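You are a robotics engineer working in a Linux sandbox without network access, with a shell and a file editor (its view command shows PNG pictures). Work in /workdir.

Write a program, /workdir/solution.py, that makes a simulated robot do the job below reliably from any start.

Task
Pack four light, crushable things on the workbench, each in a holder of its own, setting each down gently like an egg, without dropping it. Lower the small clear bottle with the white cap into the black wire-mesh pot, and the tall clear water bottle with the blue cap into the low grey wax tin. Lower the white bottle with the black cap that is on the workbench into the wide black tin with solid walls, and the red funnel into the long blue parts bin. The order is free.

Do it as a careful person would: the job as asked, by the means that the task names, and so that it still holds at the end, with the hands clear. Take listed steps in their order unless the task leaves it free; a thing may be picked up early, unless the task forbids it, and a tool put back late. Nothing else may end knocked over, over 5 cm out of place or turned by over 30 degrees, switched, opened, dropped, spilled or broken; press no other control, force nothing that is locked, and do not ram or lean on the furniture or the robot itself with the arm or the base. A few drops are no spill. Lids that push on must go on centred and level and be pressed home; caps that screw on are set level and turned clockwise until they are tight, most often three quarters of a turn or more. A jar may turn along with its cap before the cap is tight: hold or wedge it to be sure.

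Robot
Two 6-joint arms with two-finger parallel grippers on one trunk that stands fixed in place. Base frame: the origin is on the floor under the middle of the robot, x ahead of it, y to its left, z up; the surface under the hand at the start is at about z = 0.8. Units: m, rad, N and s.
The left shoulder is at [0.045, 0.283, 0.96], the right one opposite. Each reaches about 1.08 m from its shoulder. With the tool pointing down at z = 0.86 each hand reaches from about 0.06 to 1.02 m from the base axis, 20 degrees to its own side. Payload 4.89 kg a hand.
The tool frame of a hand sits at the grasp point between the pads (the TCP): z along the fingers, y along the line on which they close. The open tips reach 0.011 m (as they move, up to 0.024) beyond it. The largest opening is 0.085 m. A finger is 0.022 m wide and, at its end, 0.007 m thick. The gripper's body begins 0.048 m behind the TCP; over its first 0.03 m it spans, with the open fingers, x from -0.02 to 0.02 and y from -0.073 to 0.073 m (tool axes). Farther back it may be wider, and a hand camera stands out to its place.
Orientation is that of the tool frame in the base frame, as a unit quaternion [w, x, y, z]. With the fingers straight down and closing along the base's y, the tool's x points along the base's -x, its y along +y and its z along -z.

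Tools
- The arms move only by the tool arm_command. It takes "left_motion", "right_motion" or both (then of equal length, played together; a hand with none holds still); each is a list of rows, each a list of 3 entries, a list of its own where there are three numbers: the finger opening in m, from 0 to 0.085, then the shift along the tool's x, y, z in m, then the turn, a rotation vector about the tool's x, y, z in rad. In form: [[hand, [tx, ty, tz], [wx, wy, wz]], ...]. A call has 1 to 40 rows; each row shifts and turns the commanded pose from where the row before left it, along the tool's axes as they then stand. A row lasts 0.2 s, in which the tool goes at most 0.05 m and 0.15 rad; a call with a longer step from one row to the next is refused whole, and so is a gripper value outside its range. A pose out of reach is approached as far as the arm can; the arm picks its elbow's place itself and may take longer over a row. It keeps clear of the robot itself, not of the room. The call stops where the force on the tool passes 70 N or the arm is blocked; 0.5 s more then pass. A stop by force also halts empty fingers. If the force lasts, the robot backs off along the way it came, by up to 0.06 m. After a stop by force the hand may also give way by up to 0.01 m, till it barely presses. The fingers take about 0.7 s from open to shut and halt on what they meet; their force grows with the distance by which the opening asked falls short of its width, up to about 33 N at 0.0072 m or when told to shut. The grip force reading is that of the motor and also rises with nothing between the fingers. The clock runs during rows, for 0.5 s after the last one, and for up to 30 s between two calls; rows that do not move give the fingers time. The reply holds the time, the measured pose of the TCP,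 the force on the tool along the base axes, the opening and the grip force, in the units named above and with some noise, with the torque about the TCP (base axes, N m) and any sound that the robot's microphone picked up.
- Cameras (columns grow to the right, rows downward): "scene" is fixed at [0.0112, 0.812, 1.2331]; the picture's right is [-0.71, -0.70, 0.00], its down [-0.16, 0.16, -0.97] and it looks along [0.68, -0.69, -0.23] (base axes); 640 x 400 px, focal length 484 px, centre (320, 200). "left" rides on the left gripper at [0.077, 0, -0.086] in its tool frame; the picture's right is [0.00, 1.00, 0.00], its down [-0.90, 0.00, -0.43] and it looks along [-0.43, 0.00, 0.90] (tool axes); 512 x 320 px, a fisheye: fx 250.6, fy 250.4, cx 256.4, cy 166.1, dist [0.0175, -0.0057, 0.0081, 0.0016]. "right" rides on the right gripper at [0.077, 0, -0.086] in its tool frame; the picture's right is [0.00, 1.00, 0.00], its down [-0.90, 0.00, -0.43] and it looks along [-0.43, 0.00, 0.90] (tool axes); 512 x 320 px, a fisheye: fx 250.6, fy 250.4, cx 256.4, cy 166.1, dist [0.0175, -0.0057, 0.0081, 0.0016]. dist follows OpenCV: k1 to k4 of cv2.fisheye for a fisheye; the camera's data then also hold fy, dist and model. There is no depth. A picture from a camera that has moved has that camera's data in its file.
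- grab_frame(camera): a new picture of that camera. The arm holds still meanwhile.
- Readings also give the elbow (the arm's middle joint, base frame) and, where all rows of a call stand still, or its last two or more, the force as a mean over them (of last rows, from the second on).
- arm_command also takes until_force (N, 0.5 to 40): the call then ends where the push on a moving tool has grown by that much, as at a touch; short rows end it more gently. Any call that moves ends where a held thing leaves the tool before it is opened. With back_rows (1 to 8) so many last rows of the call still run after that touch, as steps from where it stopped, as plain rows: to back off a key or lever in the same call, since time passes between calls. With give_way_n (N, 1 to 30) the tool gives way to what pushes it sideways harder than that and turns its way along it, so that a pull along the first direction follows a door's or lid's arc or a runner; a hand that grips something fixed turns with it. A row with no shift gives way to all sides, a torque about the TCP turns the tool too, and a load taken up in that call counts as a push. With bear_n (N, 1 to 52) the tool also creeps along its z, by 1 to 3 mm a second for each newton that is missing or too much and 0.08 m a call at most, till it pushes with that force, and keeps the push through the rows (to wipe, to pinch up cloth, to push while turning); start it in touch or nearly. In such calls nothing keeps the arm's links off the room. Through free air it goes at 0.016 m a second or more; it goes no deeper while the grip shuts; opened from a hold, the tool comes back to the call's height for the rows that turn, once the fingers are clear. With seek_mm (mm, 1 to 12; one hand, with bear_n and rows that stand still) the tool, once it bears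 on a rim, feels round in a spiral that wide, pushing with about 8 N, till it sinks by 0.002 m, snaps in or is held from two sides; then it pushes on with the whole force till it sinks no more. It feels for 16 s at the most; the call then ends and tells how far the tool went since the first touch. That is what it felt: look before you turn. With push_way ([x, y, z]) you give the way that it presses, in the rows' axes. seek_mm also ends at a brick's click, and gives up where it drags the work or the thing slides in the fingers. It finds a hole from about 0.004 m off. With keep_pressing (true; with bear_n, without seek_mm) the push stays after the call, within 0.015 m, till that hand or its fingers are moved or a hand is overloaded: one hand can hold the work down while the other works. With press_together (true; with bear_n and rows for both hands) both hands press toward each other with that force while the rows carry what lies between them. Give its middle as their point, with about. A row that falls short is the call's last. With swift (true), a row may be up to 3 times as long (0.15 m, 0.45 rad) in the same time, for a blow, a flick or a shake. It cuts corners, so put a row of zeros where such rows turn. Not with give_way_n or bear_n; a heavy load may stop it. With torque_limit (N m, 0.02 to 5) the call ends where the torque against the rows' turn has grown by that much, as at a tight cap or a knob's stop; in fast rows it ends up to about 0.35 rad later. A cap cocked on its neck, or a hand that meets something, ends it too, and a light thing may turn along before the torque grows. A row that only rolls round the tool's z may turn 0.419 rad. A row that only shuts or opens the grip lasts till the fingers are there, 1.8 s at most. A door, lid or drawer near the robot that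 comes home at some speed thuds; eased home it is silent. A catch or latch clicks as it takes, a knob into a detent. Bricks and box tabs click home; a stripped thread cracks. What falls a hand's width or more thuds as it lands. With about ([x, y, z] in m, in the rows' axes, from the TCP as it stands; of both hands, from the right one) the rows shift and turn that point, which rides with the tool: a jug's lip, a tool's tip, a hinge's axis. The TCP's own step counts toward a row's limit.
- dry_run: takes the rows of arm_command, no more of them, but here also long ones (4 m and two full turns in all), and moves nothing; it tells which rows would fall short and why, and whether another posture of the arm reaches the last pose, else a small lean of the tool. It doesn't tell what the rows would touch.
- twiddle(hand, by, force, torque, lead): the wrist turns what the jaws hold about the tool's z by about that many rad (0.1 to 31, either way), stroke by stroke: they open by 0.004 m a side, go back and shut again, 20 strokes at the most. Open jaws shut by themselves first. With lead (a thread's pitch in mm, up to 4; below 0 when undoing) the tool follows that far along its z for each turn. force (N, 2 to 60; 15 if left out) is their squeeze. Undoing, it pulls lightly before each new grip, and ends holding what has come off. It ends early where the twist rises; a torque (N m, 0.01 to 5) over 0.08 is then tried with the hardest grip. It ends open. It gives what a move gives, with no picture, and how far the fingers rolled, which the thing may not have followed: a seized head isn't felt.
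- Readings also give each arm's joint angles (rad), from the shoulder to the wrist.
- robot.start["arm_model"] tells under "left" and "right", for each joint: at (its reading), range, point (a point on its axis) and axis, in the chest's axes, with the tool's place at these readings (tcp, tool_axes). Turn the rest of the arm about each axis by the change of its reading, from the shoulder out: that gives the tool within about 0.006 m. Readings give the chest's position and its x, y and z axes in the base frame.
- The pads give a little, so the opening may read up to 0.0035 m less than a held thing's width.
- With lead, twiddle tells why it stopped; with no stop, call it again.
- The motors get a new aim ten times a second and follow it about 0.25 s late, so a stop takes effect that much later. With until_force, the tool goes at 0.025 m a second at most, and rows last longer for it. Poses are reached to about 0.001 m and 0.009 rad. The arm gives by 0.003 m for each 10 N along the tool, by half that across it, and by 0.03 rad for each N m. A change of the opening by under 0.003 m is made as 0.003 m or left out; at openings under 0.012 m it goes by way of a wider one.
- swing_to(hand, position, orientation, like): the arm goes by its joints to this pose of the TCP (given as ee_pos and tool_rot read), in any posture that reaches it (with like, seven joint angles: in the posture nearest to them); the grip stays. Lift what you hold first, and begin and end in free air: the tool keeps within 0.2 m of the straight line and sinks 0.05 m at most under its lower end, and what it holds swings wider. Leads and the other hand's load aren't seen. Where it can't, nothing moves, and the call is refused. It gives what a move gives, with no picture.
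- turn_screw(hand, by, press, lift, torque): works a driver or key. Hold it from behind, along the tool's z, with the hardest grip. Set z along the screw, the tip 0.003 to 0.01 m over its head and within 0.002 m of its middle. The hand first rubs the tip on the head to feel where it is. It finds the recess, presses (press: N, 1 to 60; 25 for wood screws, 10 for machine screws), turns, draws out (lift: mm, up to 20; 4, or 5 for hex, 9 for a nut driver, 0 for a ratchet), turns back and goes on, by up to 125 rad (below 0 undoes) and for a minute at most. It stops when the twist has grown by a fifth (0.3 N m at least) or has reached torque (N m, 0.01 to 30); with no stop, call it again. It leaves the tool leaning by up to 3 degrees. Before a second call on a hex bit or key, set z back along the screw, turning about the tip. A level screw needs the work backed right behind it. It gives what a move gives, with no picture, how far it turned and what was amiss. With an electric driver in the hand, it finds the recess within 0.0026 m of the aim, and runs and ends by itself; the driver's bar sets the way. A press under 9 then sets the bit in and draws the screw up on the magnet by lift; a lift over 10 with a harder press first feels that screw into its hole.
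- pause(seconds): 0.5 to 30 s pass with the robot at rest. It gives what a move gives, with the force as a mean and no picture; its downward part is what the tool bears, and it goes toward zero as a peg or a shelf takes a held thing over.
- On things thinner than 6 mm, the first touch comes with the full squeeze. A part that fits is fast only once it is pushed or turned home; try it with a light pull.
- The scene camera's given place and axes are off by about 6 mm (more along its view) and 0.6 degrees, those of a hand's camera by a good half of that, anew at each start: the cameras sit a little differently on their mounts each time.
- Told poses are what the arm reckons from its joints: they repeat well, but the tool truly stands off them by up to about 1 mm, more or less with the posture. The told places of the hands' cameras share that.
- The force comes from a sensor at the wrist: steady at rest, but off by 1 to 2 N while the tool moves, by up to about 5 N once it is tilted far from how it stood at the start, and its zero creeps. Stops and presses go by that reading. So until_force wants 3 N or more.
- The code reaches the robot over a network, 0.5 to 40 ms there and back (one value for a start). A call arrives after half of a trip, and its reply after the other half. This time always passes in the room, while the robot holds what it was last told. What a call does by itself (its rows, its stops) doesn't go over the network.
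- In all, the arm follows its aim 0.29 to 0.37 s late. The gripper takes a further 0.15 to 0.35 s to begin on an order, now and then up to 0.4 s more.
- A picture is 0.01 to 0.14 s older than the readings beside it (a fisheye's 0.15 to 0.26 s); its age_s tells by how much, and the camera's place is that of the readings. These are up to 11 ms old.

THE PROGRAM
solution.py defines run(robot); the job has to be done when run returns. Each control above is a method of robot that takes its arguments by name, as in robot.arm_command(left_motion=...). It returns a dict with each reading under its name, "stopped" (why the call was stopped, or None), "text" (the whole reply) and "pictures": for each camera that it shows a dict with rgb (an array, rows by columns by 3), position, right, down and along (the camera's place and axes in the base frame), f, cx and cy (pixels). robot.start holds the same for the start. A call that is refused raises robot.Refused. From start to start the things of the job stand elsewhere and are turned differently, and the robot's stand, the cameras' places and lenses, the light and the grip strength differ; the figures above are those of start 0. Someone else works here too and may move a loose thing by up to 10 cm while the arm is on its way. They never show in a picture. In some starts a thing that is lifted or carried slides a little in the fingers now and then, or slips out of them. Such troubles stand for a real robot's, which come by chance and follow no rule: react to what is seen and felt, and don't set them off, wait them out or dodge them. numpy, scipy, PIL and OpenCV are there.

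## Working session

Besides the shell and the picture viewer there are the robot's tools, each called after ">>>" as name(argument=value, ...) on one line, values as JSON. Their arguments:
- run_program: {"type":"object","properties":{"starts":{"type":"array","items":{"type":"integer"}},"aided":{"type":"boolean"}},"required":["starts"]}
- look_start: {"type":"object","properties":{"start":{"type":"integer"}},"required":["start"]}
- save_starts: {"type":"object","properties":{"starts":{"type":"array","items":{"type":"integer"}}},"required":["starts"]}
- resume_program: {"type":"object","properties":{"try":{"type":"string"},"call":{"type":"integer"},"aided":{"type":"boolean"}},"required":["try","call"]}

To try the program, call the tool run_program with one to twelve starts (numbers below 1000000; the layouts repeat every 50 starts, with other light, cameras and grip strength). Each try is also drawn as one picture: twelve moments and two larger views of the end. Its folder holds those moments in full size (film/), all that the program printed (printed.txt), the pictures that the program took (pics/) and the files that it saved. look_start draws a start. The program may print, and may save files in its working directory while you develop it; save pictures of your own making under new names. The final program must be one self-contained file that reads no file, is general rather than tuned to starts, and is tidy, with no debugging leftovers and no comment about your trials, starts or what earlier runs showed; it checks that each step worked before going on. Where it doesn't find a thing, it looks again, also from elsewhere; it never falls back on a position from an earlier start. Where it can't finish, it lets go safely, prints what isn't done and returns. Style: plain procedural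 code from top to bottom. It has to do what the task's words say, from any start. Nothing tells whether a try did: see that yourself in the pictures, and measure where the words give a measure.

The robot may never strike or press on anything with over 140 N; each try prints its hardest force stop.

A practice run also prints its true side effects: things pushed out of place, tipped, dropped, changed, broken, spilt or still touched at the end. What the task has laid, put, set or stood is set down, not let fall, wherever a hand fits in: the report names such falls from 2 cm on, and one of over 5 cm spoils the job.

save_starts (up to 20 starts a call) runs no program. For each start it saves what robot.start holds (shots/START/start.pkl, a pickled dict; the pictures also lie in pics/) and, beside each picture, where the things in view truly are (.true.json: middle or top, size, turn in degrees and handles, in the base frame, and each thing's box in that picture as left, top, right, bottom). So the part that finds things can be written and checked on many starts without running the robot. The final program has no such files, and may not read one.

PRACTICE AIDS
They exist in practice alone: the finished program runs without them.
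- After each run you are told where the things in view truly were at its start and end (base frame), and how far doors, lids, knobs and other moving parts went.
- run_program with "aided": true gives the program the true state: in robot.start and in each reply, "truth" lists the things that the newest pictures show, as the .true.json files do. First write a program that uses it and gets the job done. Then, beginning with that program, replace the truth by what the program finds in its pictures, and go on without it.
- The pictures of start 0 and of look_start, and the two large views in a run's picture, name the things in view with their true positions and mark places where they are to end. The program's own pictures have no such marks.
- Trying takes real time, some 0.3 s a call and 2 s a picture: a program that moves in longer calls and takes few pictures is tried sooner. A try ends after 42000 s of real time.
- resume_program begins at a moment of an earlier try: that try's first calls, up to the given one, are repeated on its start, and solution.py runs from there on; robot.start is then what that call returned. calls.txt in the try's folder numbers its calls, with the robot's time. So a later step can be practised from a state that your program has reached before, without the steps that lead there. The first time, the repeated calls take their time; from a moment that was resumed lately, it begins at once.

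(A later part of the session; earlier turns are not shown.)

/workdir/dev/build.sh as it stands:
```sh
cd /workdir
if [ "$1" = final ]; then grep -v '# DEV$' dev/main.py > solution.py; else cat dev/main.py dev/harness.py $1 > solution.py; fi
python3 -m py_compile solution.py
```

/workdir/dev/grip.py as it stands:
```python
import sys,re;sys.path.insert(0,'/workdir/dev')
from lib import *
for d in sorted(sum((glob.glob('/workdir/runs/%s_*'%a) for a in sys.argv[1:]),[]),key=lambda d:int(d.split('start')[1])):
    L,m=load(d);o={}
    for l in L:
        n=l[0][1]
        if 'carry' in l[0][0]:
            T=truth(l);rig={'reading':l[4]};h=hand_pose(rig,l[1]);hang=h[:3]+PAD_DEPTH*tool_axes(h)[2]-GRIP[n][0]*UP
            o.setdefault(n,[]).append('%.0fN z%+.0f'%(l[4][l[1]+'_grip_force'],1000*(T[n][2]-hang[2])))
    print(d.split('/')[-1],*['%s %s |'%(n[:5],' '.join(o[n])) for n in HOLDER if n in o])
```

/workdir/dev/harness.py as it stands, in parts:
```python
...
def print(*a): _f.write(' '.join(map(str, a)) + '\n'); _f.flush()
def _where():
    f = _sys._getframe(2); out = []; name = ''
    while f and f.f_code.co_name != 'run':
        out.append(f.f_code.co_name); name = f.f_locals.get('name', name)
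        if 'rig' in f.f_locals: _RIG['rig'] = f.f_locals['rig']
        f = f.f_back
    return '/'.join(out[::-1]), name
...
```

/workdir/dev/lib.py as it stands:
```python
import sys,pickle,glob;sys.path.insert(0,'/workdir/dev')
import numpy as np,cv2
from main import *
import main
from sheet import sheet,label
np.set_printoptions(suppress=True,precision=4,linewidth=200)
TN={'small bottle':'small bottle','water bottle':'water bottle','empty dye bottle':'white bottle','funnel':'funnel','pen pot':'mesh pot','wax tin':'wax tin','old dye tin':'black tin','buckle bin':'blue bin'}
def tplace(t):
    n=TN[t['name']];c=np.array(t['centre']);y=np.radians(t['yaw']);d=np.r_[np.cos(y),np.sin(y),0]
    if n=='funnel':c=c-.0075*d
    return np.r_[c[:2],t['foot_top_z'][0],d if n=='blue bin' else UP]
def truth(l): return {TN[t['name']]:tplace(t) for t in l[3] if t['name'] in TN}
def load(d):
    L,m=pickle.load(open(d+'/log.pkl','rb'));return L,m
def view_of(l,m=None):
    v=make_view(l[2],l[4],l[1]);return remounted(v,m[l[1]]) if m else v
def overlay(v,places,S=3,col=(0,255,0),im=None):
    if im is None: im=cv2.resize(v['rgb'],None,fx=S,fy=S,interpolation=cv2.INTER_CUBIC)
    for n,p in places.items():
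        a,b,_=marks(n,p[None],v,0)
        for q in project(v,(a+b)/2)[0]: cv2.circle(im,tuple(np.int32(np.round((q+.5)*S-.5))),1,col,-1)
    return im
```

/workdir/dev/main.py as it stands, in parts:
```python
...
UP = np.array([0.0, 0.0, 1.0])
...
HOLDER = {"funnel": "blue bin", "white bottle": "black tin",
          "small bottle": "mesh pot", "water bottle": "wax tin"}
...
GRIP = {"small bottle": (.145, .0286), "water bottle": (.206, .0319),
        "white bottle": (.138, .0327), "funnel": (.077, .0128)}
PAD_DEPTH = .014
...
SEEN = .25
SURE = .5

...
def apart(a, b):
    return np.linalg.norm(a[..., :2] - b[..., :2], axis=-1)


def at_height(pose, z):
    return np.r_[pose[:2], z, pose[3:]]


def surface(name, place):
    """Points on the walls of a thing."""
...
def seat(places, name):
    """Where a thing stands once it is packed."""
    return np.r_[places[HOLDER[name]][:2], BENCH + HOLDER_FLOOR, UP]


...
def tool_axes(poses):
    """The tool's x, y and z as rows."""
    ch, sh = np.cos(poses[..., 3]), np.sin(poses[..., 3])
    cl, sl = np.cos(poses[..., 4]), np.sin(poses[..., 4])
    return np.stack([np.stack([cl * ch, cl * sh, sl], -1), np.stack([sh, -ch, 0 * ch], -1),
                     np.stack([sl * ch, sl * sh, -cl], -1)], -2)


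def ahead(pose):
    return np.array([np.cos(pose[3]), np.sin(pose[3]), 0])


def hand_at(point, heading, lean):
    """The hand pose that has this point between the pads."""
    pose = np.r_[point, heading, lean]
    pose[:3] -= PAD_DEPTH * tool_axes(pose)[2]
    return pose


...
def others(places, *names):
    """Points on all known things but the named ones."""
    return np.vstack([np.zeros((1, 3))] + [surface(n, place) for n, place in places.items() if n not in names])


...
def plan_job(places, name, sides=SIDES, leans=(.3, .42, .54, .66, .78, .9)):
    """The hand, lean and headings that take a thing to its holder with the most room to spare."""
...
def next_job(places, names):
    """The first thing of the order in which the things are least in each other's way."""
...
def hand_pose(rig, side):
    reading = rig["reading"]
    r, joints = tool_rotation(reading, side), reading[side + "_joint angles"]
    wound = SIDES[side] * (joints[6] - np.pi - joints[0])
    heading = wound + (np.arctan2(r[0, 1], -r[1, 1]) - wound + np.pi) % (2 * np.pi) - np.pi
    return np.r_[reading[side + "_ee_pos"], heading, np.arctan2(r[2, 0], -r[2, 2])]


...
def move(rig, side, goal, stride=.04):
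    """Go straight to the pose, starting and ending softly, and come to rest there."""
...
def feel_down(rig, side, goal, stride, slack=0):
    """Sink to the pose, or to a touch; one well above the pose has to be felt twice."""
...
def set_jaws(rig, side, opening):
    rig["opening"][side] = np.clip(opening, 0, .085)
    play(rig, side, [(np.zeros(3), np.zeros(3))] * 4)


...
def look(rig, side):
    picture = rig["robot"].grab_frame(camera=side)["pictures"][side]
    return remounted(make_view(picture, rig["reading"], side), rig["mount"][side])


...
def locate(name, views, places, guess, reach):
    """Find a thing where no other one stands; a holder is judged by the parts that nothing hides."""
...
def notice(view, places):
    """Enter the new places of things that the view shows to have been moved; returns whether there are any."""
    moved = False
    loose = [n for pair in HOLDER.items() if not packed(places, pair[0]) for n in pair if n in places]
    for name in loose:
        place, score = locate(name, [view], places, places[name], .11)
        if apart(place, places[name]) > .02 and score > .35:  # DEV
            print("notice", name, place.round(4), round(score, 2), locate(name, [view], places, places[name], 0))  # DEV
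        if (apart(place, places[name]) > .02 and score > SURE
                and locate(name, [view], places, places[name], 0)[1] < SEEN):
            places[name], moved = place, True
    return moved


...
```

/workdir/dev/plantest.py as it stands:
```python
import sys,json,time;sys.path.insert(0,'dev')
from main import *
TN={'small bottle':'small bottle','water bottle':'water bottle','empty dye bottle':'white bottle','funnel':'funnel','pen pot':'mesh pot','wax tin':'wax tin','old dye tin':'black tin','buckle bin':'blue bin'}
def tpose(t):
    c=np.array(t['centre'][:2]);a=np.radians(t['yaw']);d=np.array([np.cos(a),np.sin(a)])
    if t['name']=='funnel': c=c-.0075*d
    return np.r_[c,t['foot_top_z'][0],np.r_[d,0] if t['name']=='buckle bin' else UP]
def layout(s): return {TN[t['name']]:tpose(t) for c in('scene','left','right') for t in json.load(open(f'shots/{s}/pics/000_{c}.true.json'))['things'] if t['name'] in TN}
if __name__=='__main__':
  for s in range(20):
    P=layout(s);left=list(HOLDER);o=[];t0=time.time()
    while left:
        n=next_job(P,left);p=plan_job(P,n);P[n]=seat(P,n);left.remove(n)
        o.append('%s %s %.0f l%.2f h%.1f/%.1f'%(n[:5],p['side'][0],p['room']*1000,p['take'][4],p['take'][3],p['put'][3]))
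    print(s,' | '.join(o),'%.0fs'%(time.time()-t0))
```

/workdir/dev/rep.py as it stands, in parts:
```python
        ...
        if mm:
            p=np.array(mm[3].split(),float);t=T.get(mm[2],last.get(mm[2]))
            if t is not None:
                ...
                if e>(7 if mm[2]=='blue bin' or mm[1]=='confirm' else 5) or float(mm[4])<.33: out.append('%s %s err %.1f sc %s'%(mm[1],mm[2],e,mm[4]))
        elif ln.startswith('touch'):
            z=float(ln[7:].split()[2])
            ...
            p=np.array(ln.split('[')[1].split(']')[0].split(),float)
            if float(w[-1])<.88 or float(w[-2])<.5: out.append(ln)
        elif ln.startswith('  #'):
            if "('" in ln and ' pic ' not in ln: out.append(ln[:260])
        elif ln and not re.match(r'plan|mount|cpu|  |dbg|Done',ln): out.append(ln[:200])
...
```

>>> run_program(starts=[10,53], aided=true)

```text
start 10: the program ran to its end; ended at 262 s after 114 calls; force stops 0; side effects: none; picture: runs/008_start10/film.png
truly, at the start (base frame, m): empty dye bottle middle [0.673, 0.451, 0.871], turned 14.0 degrees; old dye tin middle [0.872, 0.415, 0.856], turned 95.0 degrees; small bottle middle [0.761, 0.083, 0.874], turned -85.0 degrees; pen pot middle [0.869, 0.266, 0.849], turned 147.0 degrees; water bottle middle [0.819, -0.068, 0.905], turned -3.0 degrees; wax tin middle [0.879, 0.036, 0.825], turned 102.0 degrees; funnel middle [0.672, -0.196, 0.847], turned -17.0 degrees; buckle bin middle [0.86, -0.25, 0.862], turned 0.0 degrees; dye bottle cap middle [0.673, 0.451, 0.938], turned 14.0 degrees; bottle cap middle [0.761, 0.083, 0.945], turned -85.0 degrees; bottle cap middle [0.819, -0.068, 1.006], turned -3.0 degrees
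truly, at the end (base frame, m): empty dye bottle middle [0.874, 0.416, 0.875], turned 10.0 degrees; old dye tin middle [0.872, 0.415, 0.856], turned 95.0 degrees; small bottle middle [0.869, 0.265, 0.878], turned -70.0 degrees; pen pot middle [0.869, 0.266, 0.849], turned 147.0 degrees; water bottle middle [0.88, 0.037, 0.909], turned 4.0 degrees; wax tin middle [0.879, 0.036, 0.825], turned 102.0 degrees; funnel middle [0.867, -0.254, 0.851], turned -25.0 degrees; buckle bin middle [0.86, -0.25, 0.863], turned 0.0 degrees; dye bottle cap middle [0.874, 0.416, 0.942], turned 10.0 degrees
truly, parts that move: roller box flap turns from 0 (shut) to 115 (open) degrees: -0 at the start, -0 to -0 on the way, -0 at the end; dye roller turns from 0 (shut) to 360 (open) degrees: -0 at the start, -0 to -0 on the way, -0 at the end; desk fan vanes turns from 0 (shut) to 180 (open) degrees: 0 at the start, 0 to 0 on the way, 0 at the end; peg jaw turns from 0 (shut) to 27 (open) degrees: -0 at the start, -0 to -0 on the way, -0 at the end; peg jaw turns from 0 (shut) to 27 (open) degrees: -0 at the start, -0 to -0 on the way, -0 at the end; peg jaw turns from 0 (shut) to 27 (open) degrees: -0 at the start, -0 to -0 on the way, -0 at the end

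start 53: the program ran to its end; ended at 285 s after 117 calls; force stops 0; side effects: none; picture: runs/008_start53/film.png
truly, at the start (base frame, m): empty dye bottle middle [0.663, 0.225, 0.871], turned -168.0 degrees; old dye tin middle [0.872, 0.41, 0.856], turned -10.0 degrees; small bottle middle [0.763, 0.348, 0.874], turned -83.0 degrees; pen pot middle [0.875, 0.132, 0.849], turned 16.0 degrees; water bottle middle [0.653, -0.05, 0.905], turned 122.0 degrees; wax tin middle [0.85, -0.024, 0.825], turned 171.0 degrees; funnel middle [0.651, -0.389, 0.847], turned -19.0 degrees; buckle bin middle [0.86, -0.25, 0.862], turned 0.0 degrees; dye bottle cap middle [0.663, 0.225, 0.938], turned -168.0 degrees; bottle cap middle [0.653, -0.05, 1.006], turned 122.0 degrees; bottle cap middle [0.763, 0.348, 0.945], turned -83.0 degrees
truly, at the end (base frame, m): empty dye bottle middle [0.871, 0.411, 0.875], turned -150.0 degrees; old dye tin middle [0.872, 0.41, 0.856], turned -10.0 degrees; small bottle middle [0.876, 0.131, 0.878], turned -97.0 degrees; pen pot middle [0.875, 0.132, 0.849], turned 16.0 degrees; water bottle middle [0.85, -0.024, 0.909], turned 117.0 degrees; wax tin middle [0.85, -0.024, 0.825], turned 171.0 degrees; funnel middle [0.867, -0.255, 0.851], turned -11.0 degrees; buckle bin middle [0.86, -0.25, 0.863], turned 0.0 degrees; dye bottle cap middle [0.871, 0.411, 0.942], turned -150.0 degrees
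truly, parts that move: roller box flap turns from 0 (shut) to 115 (open) degrees: -0 at the start, -0 to -0 on the way, -0 at the end; dye roller turns from 0 (shut) to 360 (open) degrees: -0 at the start, -0 to -0 on the way, -0 at the end; desk fan vanes turns from 0 (shut) to 180 (open) degrees: 0 at the start, 0 to 0 on the way, 0 at the end; peg jaw turns from 0 (shut) to 27 (open) degrees: -0 at the start, -0 to -0 on the way, -0 at the end; peg jaw turns from 0 (shut) to 27 (open) degrees: -0 at the start, -0 to -0 on the way, -0 at the end; peg jaw turns from 0 (shut) to 27 (open) degrees: -0 at the start, -0 to -0 on the way, -0 at the end
```

```bash
cd /workdir && python3 dev/rep.py 008; python3 dev/grip.py 008; grep -h confirm runs/008*/trace.txt
```

```text
008_start10
    cpu 27.910667139
    held small bottle [-0.002 -0.001 -0.   ] 0.48 1.0
008_start53 cpu 28.037457045
008_start10 funne 4N z-1 5N z-1 | white 5N z+1 5N z+1 | small 6N z+0 5N z-0 | water 6N z+0 7N z+0 |
008_start53 funne 6N z-1 6N z-1 | white 4N z-1 5N z-1 | small 5N z-1 5N z-1 | water 5N z+2 5N z+1 |
confirm funnel [ 0.858 -0.25   0.804  0.     0.     1.   ] 0.45
confirm water bottle [0.88  0.037 0.804 0.    0.    1.   ] 0.76
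confirm white bottle [0.873 0.417 0.804 0.    0.    1.   ] 0.45
confirm blue bin [ 0.861 -0.253  0.8    0.998 -0.002  0.   ] 0.79
confirm black tin [0.872 0.416 0.8   0.    0.    1.   ] 0.79
confirm small bottle [0.868 0.265 0.804 0.    0.    1.   ] 0.65
confirm mesh pot [0.869 0.266 0.8   0.    0.    1.   ] 0.71
confirm wax tin [0.88  0.036 0.8   0.    0.    1.   ] 0.45
confirm funnel [ 0.858 -0.254  0.804  0.     0.     1.   ] 0.44
confirm water bottle [ 0.85  -0.026  0.804  0.     0.     1.   ] 0.72
confirm white bottle [0.872 0.411 0.804 0.    0.    1.   ] 0.48
confirm blue bin [ 0.861 -0.254  0.8    0.998 -0.003  0.   ] 0.76
confirm black tin [0.873 0.41  0.8   0.    0.    1.   ] 0.79
confirm small bottle [0.876 0.13  0.804 0.    0.    1.   ] 0.62
confirm mesh pot [0.875 0.131 0.8   0.    0.    1.   ] 0.65
confirm wax tin [ 0.851 -0.026  0.8    0.     0.     1.   ] 0.46
```

```bash
cd /workdir && grep -h -E "grasp/(keep_hold/)?set_jaws|keep_hold" runs/008_start53/trace.txt runs/008_start10/trace.txt | awk '{print $2,$(NF-2),$(NF-1),$NF}' | tr '\n' ';'; cat > dev/x_crush.py <<'E'
SQUEEZE = .009
_grasp = grasp
def grasp(rig, places, name, side, take):
    if name == 'water bottle':
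        set_jaws(rig, side, .085)
        p = hand_at(places[name][:3] + .165 * UP, take[3], .9)
        move(rig, side, at_height(p, 1.09))
        feel_down(rig, side, p, .005)
        for o in (.066, .056, .052, .048, .044, .085): set_jaws(rig, side, o); look(rig, side)
        move(rig, side, at_height(p, 1.09))
        raise ZeroDivisionError
    _grasp(rig, places, name, side, take)
E
sh dev/build.sh dev/x_crush.py
```

```text
pack/grasp/set_jaws/play 0.0178 0.018 0.1;pack/grasp/set_jaws/play 0.0103 0.0132 5.4;pack/grasp/set_jaws/play 0.0377 0.0384 0.1;pack/grasp/set_jaws/play 0.0302 0.0331 4.8;pack/grasp/set_jaws/play 0.0336 0.0336 0.0;pack/grasp/set_jaws/play 0.0261 0.0288 4.7;pack/grasp/set_jaws/play 0.0369 0.0372 0.1;pack/grasp/set_jaws/play 0.0294 0.0319 4.6;pack/grasp/set_jaws/play 0.0178 0.0178 0.1;pack/grasp/set_jaws/play 0.0103 0.0129 4.2;pack/grasp/set_jaws/play 0.0377 0.0385 0.1;pack/grasp/set_jaws/play 0.0302 0.0329 5.2;pack/grasp/set_jaws/play 0.0336 0.0337 0.0;pack/grasp/set_jaws/play 0.0261 0.0285 5.5;pack/grasp/set_jaws/play 0.0369 0.0366 0.1;pack/grasp/set_jaws/play 0.0294 0.0326 5.9;
```

>>> run_program(starts=[51], aided=true)

```text
start 51: the program ran to its end; ended at 243 s after 109 calls; force stops 0; side effects: none; picture: runs/009_start51/film.png
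truly, at the start (base frame, m): empty dye bottle middle [0.61, 0.091, 0.871], turned 173.0 degrees; old dye tin middle [0.887, 0.42, 0.856], turned -83.0 degrees; small bottle middle [0.69, 0.286, 0.874], turned -129.0 degrees; pen pot middle [0.842, 0.044, 0.849], turned 12.0 degrees; water bottle middle [0.663, -0.059, 0.905], turned 59.0 degrees; wax tin middle [0.851, -0.097, 0.825], turned -100.0 degrees; funnel middle [0.687, -0.426, 0.847], turned -63.0 degrees; buckle bin middle [0.86, -0.3, 0.862], turned 0.0 degrees; bottle cap middle [0.663, -0.059, 1.006], turned 59.0 degrees; dye bottle cap middle [0.61, 0.091, 0.938], turned 173.0 degrees; bottle cap middle [0.69, 0.286, 0.945], turned -129.0 degrees
truly, at the end (base frame, m): empty dye bottle middle [0.888, 0.419, 0.875], turned -156.0 degrees; old dye tin middle [0.887, 0.42, 0.856], turned -83.0 degrees; small bottle middle [0.845, 0.043, 0.878], turned -143.0 degrees; pen pot middle [0.842, 0.044, 0.849], turned 12.0 degrees; water bottle middle [0.663, -0.059, 0.905], turned 59.0 degrees; wax tin middle [0.851, -0.097, 0.825], turned -100.0 degrees; funnel middle [0.864, -0.309, 0.851], turned -65.0 degrees; buckle bin middle [0.86, -0.3, 0.863], turned 0.0 degrees; bottle cap middle [0.663, -0.059, 1.006], turned 59.0 degrees; bottle cap middle [0.845, 0.043, 0.949], turned -143.0 degrees
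truly, parts that move: roller box flap turns from 0 (shut) to 115 (open) degrees: -0 at the start, -0 to -0 on the way, -0 at the end; desk fan vanes turns from 0 (shut) to 180 (open) degrees: 0 at the start, 0 to 0 on the way, 0 at the end; dye roller turns from 0 (shut) to 360 (open) degrees: -0 at the start, -0 to -0 on the way, -0 at the end; peg jaw turns from 0 (shut) to 27 (open) degrees: -0 at the start, -0 to -0 on the way, -0 at the end; peg jaw turns from 0 (shut) to 27 (open) degrees: -0 at the start, -0 to -0 on the way, -0 at the end; peg jaw turns from 0 (shut) to 27 (open) degrees: -0 at the start, -0 to -0 on the way, -0 at the end
```

```bash
cd /workdir && sh dev/build.sh; grep -h -E "grasp/(keep_hold/)?(set_jaws|feel)|keep_hold" runs/009_start51/trace.txt | awk '{print $8,$(NF-2),$(NF-1),$NF}' | tr '\n' ';'; tail -n 3 runs/009_start51/trace.txt
```

```text
0.8904] 0.0388 0.0389 0.0;0.8905] 0.0178 0.0176 0.0;0.8905] 0.0038 0.0129 28.1;0.9514] 0.0587 0.0591 0.1;0.9514] 0.0377 0.0384 0.0;0.9514] 0.0237 0.0328 29.5;0.9583] 0.0546 0.0549 0.1;0.9583] 0.0336 0.0339 0.1;0.9583] 0.0196 0.0288 34.1;1.0692] 0.0850 0.0851 0.1;0.9735] 0.0850 0.0851 0.1;0.9735] 0.0660 0.0664 0.0;0.9736] 0.0560 0.0571 2.9;0.9739] 0.0520 0.0543 10.3;0.974] 0.0480 0.0529 18.6;0.974] 0.0440 0.0515 29.9;0.9731] 0.0850 0.0851 0.1;ZeroDivisionError

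cpu 29.292698501
```

```bash
cd /workdir && cat > dev/x_faults.py <<'E'
_done = set()
def _once(k):
    if k in _done: return False
    _done.add(k); print('FAULT', k); return True
_set_jaws = set_jaws
def set_jaws(rig, side, opening):
    name = _where()[1] or _sys._getframe(1).f_locals.get('name')
    if _sys._getframe(1).f_code.co_name == 'grasp' and opening > GRIP[name][1]:
        p = hand_pose(rig, side); mid = p[:3] + PAD_DEPTH * tool_axes(p)[2]
        if name == 'white bottle' and _once('slid'): move(rig, side, hand_at(mid - .007 * ahead(p) + .005 * UP, *p[3:]))
        if name == 'water bottle' and _once('tilt'): move(rig, side, hand_at(mid, p[3], p[4] + .12))
        if name == 'small bottle' and _once('tilt2'): move(rig, side, hand_at(mid, p[3], p[4] - .08))
    _set_jaws(rig, side, opening)
_carry = carry
def carry(rig, places, name, side, put):
    if name == 'funnel' and _once('slip'):
        p = hand_pose(rig, side); o = rig['opening'][side]
        move(rig, side, at_height(p, p[2] + .012)); _set_jaws(rig, side, .03)
        move(rig, side, at_height(p, p[2] + .05)); _set_jaws(rig, side, o)
    if name == 'small bottle' and _once('holder'): places['mesh pot'] = places['mesh pot'] + [-.05, .06, 0, 0, 0, 0]
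    return _carry(rig, places, name, side, put)
_search = search
def search(views, places):
    _search(views, places)
    if _once('missing'): del places['wax tin']
_approach = approach
def approach(rig, places, name, side, take):
    if name == 'white bottle' and _once('other'): places['small bottle'] = places['small bottle'] + [-.06, -.04, 0, 0, 0, 0]
    return _approach(rig, places, name, side, take)
E
sh dev/build.sh dev/x_faults.py
```

```text
(no output)
```

>>> run_program(starts=[54,55], aided=true)

```text
start 54: the program ran to its end; ended at 449 s after 200 calls; force stops 0; side effects: none; picture: runs/010_start54/film.png
truly, at the start (base frame, m): empty dye bottle middle [0.695, 0.193, 0.871], turned -57.0 degrees; old dye tin middle [0.873, 0.32, 0.856], turned -16.0 degrees; small bottle middle [0.615, 0.052, 0.874], turned -89.0 degrees; pen pot middle [0.883, 0.148, 0.849], turned 5.0 degrees; water bottle middle [0.63, -0.125, 0.905], turned -5.0 degrees; wax tin middle [0.841, 0.025, 0.825], turned 86.0 degrees; funnel middle [0.708, -0.028, 0.847], turned -170.0 degrees; buckle bin middle [0.86, -0.3, 0.862], turned 0.0 degrees; bottle cap middle [0.63, -0.125, 1.006], turned -5.0 degrees; dye bottle cap middle [0.695, 0.193, 0.938], turned -57.0 degrees; bottle cap middle [0.615, 0.052, 0.945], turned -89.0 degrees
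truly, at the end (base frame, m): empty dye bottle middle [0.872, 0.323, 0.875], turned -44.0 degrees; old dye tin middle [0.873, 0.32, 0.856], turned -16.0 degrees; small bottle middle [0.893, 0.144, 0.878], turned -75.0 degrees; pen pot middle [0.883, 0.148, 0.849], turned 5.0 degrees; water bottle middle [0.842, 0.024, 0.909], turned -4.0 degrees; wax tin middle [0.841, 0.025, 0.825], turned 86.0 degrees; funnel middle [0.852, -0.301, 0.851], turned 168.0 degrees; buckle bin middle [0.86, -0.3, 0.863], turned 0.0 degrees
truly, parts that move: roller box flap turns from 0 (shut) to 115 (open) degrees: -0 at the start, -0 to -0 on the way, -0 at the end; desk fan vanes turns from 0 (shut) to 180 (open) degrees: 0 at the start, 0 to 0 on the way, 0 at the end; peg jaw turns from 0 (shut) to 27 (open) degrees: -0 at the start, -0 to -0 on the way, -0 at the end; dye roller turns from 0 (shut) to 360 (open) degrees: -0 at the start, -0 to -0 on the way, -0 at the end; peg jaw turns from 0 (shut) to 27 (open) degrees: -0 at the start, -0 to -0 on the way, -0 at the end; peg jaw turns from 0 (shut) to 27 (open) degrees: -0 at the start, -0 to -0 on the way, -0 at the end

start 55: the program ran to its end; ended at 428 s after 201 calls; force stops 0; side effects: none; picture: runs/010_start55/film.png
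truly, at the start (base frame, m): empty dye bottle middle [0.712, 0.448, 0.871], turned -19.0 degrees; old dye tin middle [0.845, 0.311, 0.856], turned -71.0 degrees; small bottle middle [0.628, 0.104, 0.874], turned -55.0 degrees; pen pot middle [0.872, 0.151, 0.849], turned -8.0 degrees; water bottle middle [0.779, -0.037, 0.905], turned -178.0 degrees; wax tin middle [0.875, -0.039, 0.825], turned 175.0 degrees; funnel middle [0.707, -0.275, 0.847], turned 89.0 degrees; buckle bin middle [0.86, -0.3, 0.862], turned 0.0 degrees; bottle cap middle [0.628, 0.104, 0.945], turned -55.0 degrees; bottle cap middle [0.779, -0.037, 1.006], turned -178.0 degrees; dye bottle cap middle [0.712, 0.448, 0.938], turned -19.0 degrees
truly, at the end (base frame, m): empty dye bottle middle [0.845, 0.312, 0.875], turned -29.0 degrees; old dye tin middle [0.845, 0.311, 0.856], turned -71.0 degrees; small bottle middle [0.884, 0.147, 0.878], turned -45.0 degrees; pen pot middle [0.872, 0.151, 0.849], turned -8.0 degrees; water bottle middle [0.878, -0.037, 0.909], turned 179.0 degrees; wax tin middle [0.875, -0.039, 0.825], turned 175.0 degrees; funnel middle [0.861, -0.296, 0.851], turned 85.0 degrees; buckle bin middle [0.86, -0.3, 0.863], turned 0.0 degrees; dye bottle cap middle [0.845, 0.312, 0.942], turned -29.0 degrees
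truly, parts that move: roller box flap turns from 0 (shut) to 115 (open) degrees: -0 at the start, -0 to -0 on the way, -0 at the end; desk fan vanes turns from 0 (shut) to 180 (open) degrees: 0 at the start, 0 to 0 on the way, 0 at the end; peg jaw turns from 0 (shut) to 27 (open) degrees: -0 at the start, -0 to -0 on the way, -0 at the end; dye roller turns from 0 (shut) to 360 (open) degrees: -0 at the start, -0 to -0 on the way, -0 at the end; peg jaw turns from 0 (shut) to 27 (open) degrees: -0 at the start, -0 to -0 on the way, -0 at the end; peg jaw turns from 0 (shut) to 27 (open) degrees: -0 at the start, -0 to -0 on the way, -0 at the end; buckle prong turns from 0 (shut) to 170 (open) degrees: -0 at the start, -0 to -0 on the way, -0 at the end
```

```bash
cd /workdir && sh dev/build.sh; python3 dev/rep.py 010
```

```text
010_start54
    cpu 35.301715718
    FAULT missing
    notice small bottle [0.6607 0.0979 0.8    0.     0.     1.    ] 0.38 (array([0.6207, 0.0494, 0.8   , 0.    , 0.    , 1.    ]), np.float64(0.31506475806236267))
    FAULT slip
    Trouble with the funnel: it is not in the fingers.
    MOVED funnel pic21 ('survey/tour/look', '') 6
    FAULT other
    notice small bottle [0.6133 0.0511 0.8    0.     0.     1.    ] 0.6 (array([0.548 , 0.0015, 0.8   , 0.    , 0.    , 1.    ]), np.float64(0.02653832440402988))
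    FAULT slid
    INHAND white bottle pic31 [ 7. -1. -5.] tilt 1
    held white bottle [ 0.007 -0.001 -0.   ] 0.89 0.1
    INHAND white bottle pic32 [ 7.  0. -5.] tilt 1
    held white bottle [ 0.008 -0.001 -0.   ] 0.96 0.08
    touch [-0.      0.0011  0.0045  0.0049  0.0007]
    FAULT tilt2
    FAULT holder
    INHAND small bottle pic37 [ 6. -2. -2.] tilt 4
    INHAND small bottle pic38 [ 7. -2. -2.] tilt 5
    INHAND small bottle pic39 [ 6. -3. -1.] tilt 5
    held small bottle [ 0.  0. -0.] 0.49 1.0
    MOVED small bottle pic40 ('pack/look', 'small bottle') 5
    FAULT tilt
    INHAND water bottle pic44 [-10.  -7.  -4.] tilt 7
    INHAND water bottle pic45 [-11.  -6.  -5.] tilt 7
    Trouble with the water bottle: it met something on the way down.
    MOVED water bottle pic46 ('survey/tour/look', '') 247
010_start55
    cpu 31.341338177
    FAULT missing
    notice blue bin [ 0.8981 -0.353   0.8     0.9987  0.029   0.    ] 0.41 (array([ 0.8629, -0.3027,  0.8   ,  0.9989,  0.0037,  0.    ]), np.float64(0.3293317934157571))
    FAULT slip
    Trouble with the funnel: it is not in the fingers.
    notice blue bin [ 0.8989 -0.414   0.8     0.9985 -0.0012  0.    ] 0.4 (array([ 0.863 , -0.3047,  0.8   ,  0.999 ,  0.0008,  0.    ]), np.float64(0.3198942646403938))
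    FAULT other
    FAULT slid
    INHAND white bottle pic36 [ 8. -1. -6.] tilt 1
    held white bottle [ 0.008  0.    -0.   ] 0.88 0.15
    notice small bottle [0.6283 0.1041 0.8    0.     0.     1.    ] 0.52 (array([0.5584, 0.0593, 0.8   , 0.    , 0.    , 1.    ]), np.float64(0.0080159625944612))
    INHAND white bottle pic37 [ 9. -2. -5.] tilt 1
    held white bottle [ 0.008  0.    -0.   ] 0.86 0.11
    INHAND white bottle pic38 [ 8. -1. -6.] tilt 0
    held white bottle [ 0.008  0.    -0.   ] 0.87 0.11
    touch [0.0003 0.0005 0.0054 0.0068 0.001 ]
    FAULT tilt2
    FAULT holder
    INHAND small bottle pic43 [ 7. -2. -1.] tilt 5
    INHAND small bottle pic44 [ 7. -2. -1.] tilt 5
    INHAND small bottle pic45 [ 7. -3. -1.] tilt 5
    held small bottle [-0.002 -0.001 -0.   ] 0.42 1.0
    MOVED small bottle pic46 ('pack/look', 'small bottle') 6
    FAULT tilt
    INHAND water bottle pic50 [-8. -5. -3.] tilt 7
    INHAND water bottle pic51 [-9. -5. -3.] tilt 7
    Trouble with the water bottle: it met something on the way down.
    MOVED water bottle pic52 ('survey/tour/look', '') 91
```

```bash
cd /workdir && python3 - <<'E'
s=open('dev/main.py').read()
def rep(old,new):
    global s
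    assert s.count(old)==1,old
    s=s.replace(old,new)
rep('''        if (apart(place, places[name]) > .02 and score > SURE
                and locate(name, [view], places, places[name], 0)[1] < SEEN):
''','''        if apart(place, places[name]) > .02 and score > SURE + locate(name, [view], places, places[name], 0)[1]:
''')
rep('SURE = .5','SURE = .45')
open('dev/main.py','w').write(s)
E
sh dev/build.sh
cat > dev/mc.py <<'E'
import sys;sys.path.insert(0,'dev')
from plantest import *
from multiprocessing import Pool
def gap(P,n):
    a=surface(n,P[n])[:,:2];o=others(P,n)[:,:2]
    if n!='blue bin':
        b=P['blue bin'];
        if abs(P[n][0]-b[0])<.08 and abs(P[n][1]-b[1])<.12:return -1
        if min(apart(P[n],P[k]) for k in P if k!=n)<.05: return -1
    return cKDTree(o).query(a)[0].min()
def one(k):
    r=np.random.default_rng(k)
    while 1:
        s=r.integers(20);P=layout(s);n=[*HOLDER,'funnel','funnel','mesh pot','wax tin','black tin'][k%9];a=r.uniform(0,6.283);d=r.uniform(.04,.1)
        P[n]=P[n]+np.r_[d*np.cos(a),d*np.sin(a),0,0,0,0];g=gap(P,n)
        if .005<g<.025 and .58<P[n][0]<.98:break
    left=list(HOLDER);o=[]
    while left:
        m=next_job(P,left);p=plan_job(P,m);P[m]=seat(P,m);left.remove(m);o.append((round(p['room']*1000),m,round(p['take'][4],2) if 'take' in p else None))
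    return min(o),int(s),n,round(g*1000)
R=sorted(Pool(2).map(one,range(180)))
print(np.percentile([r[0][0] for r in R],[0,2,5,10,25,50]));print(*R[:8],sep='\n')
E
time OMP_NUM_THREADS=1 OPENBLAS_NUM_THREADS=1 python3 dev/mc.py
```

```text
[13.   24.58 25.   25.   27.   28.  ]
((13, 'funnel', np.float64(0.3)), 7, 'funnel', 6)
((18, 'funnel', np.float64(0.3)), 7, 'funnel', 14)
((23, 'small bottle', np.float64(0.42)), 3, 'black tin', 8)
((24, 'funnel', np.float64(0.3)), 7, 'water bottle', 20)
((25, 'funnel', np.float64(0.3)), 8, 'small bottle', 22)
((25, 'funnel', np.float64(0.3)), 12, 'funnel', 10)
((25, 'funnel', np.float64(0.3)), 17, 'mesh pot', 5)
((25, 'funnel', np.float64(0.3)), 17, 'mesh pot', 5)
real	6m44.265s
user	13m10.640s
sys	0m0.084s
```

```bash
cd /workdir && python3 - <<'E'
r=open('dev/rep.py').read()
r=r.replace("t=T.get(mm[2],last.get(mm[2]))","t=T.get(mm[2],last.get(mm[2],p))")
r=r.replace("        elif ln.startswith('touch'):","            if 'shift' in ln and float(w[-1])>.007: out.append(ln)\n        elif ln.startswith('touch'):").replace("float(w[-2])<.5","float(w[-2])<.35")
r=r.replace("""            if "('" in ln and ' pic ' not in ln: out.append(ln[:260])""","""            if ("('" in ln and ' pic ' not in ln) or 'keep_hold' in ln or 'feel_down/move' in ln or ('stopped' in ln and 'set_down/feel' not in ln): out.append(ln[:260])""")
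open('dev/rep.py','w').write(r)
E
```

```text
(no output)
```

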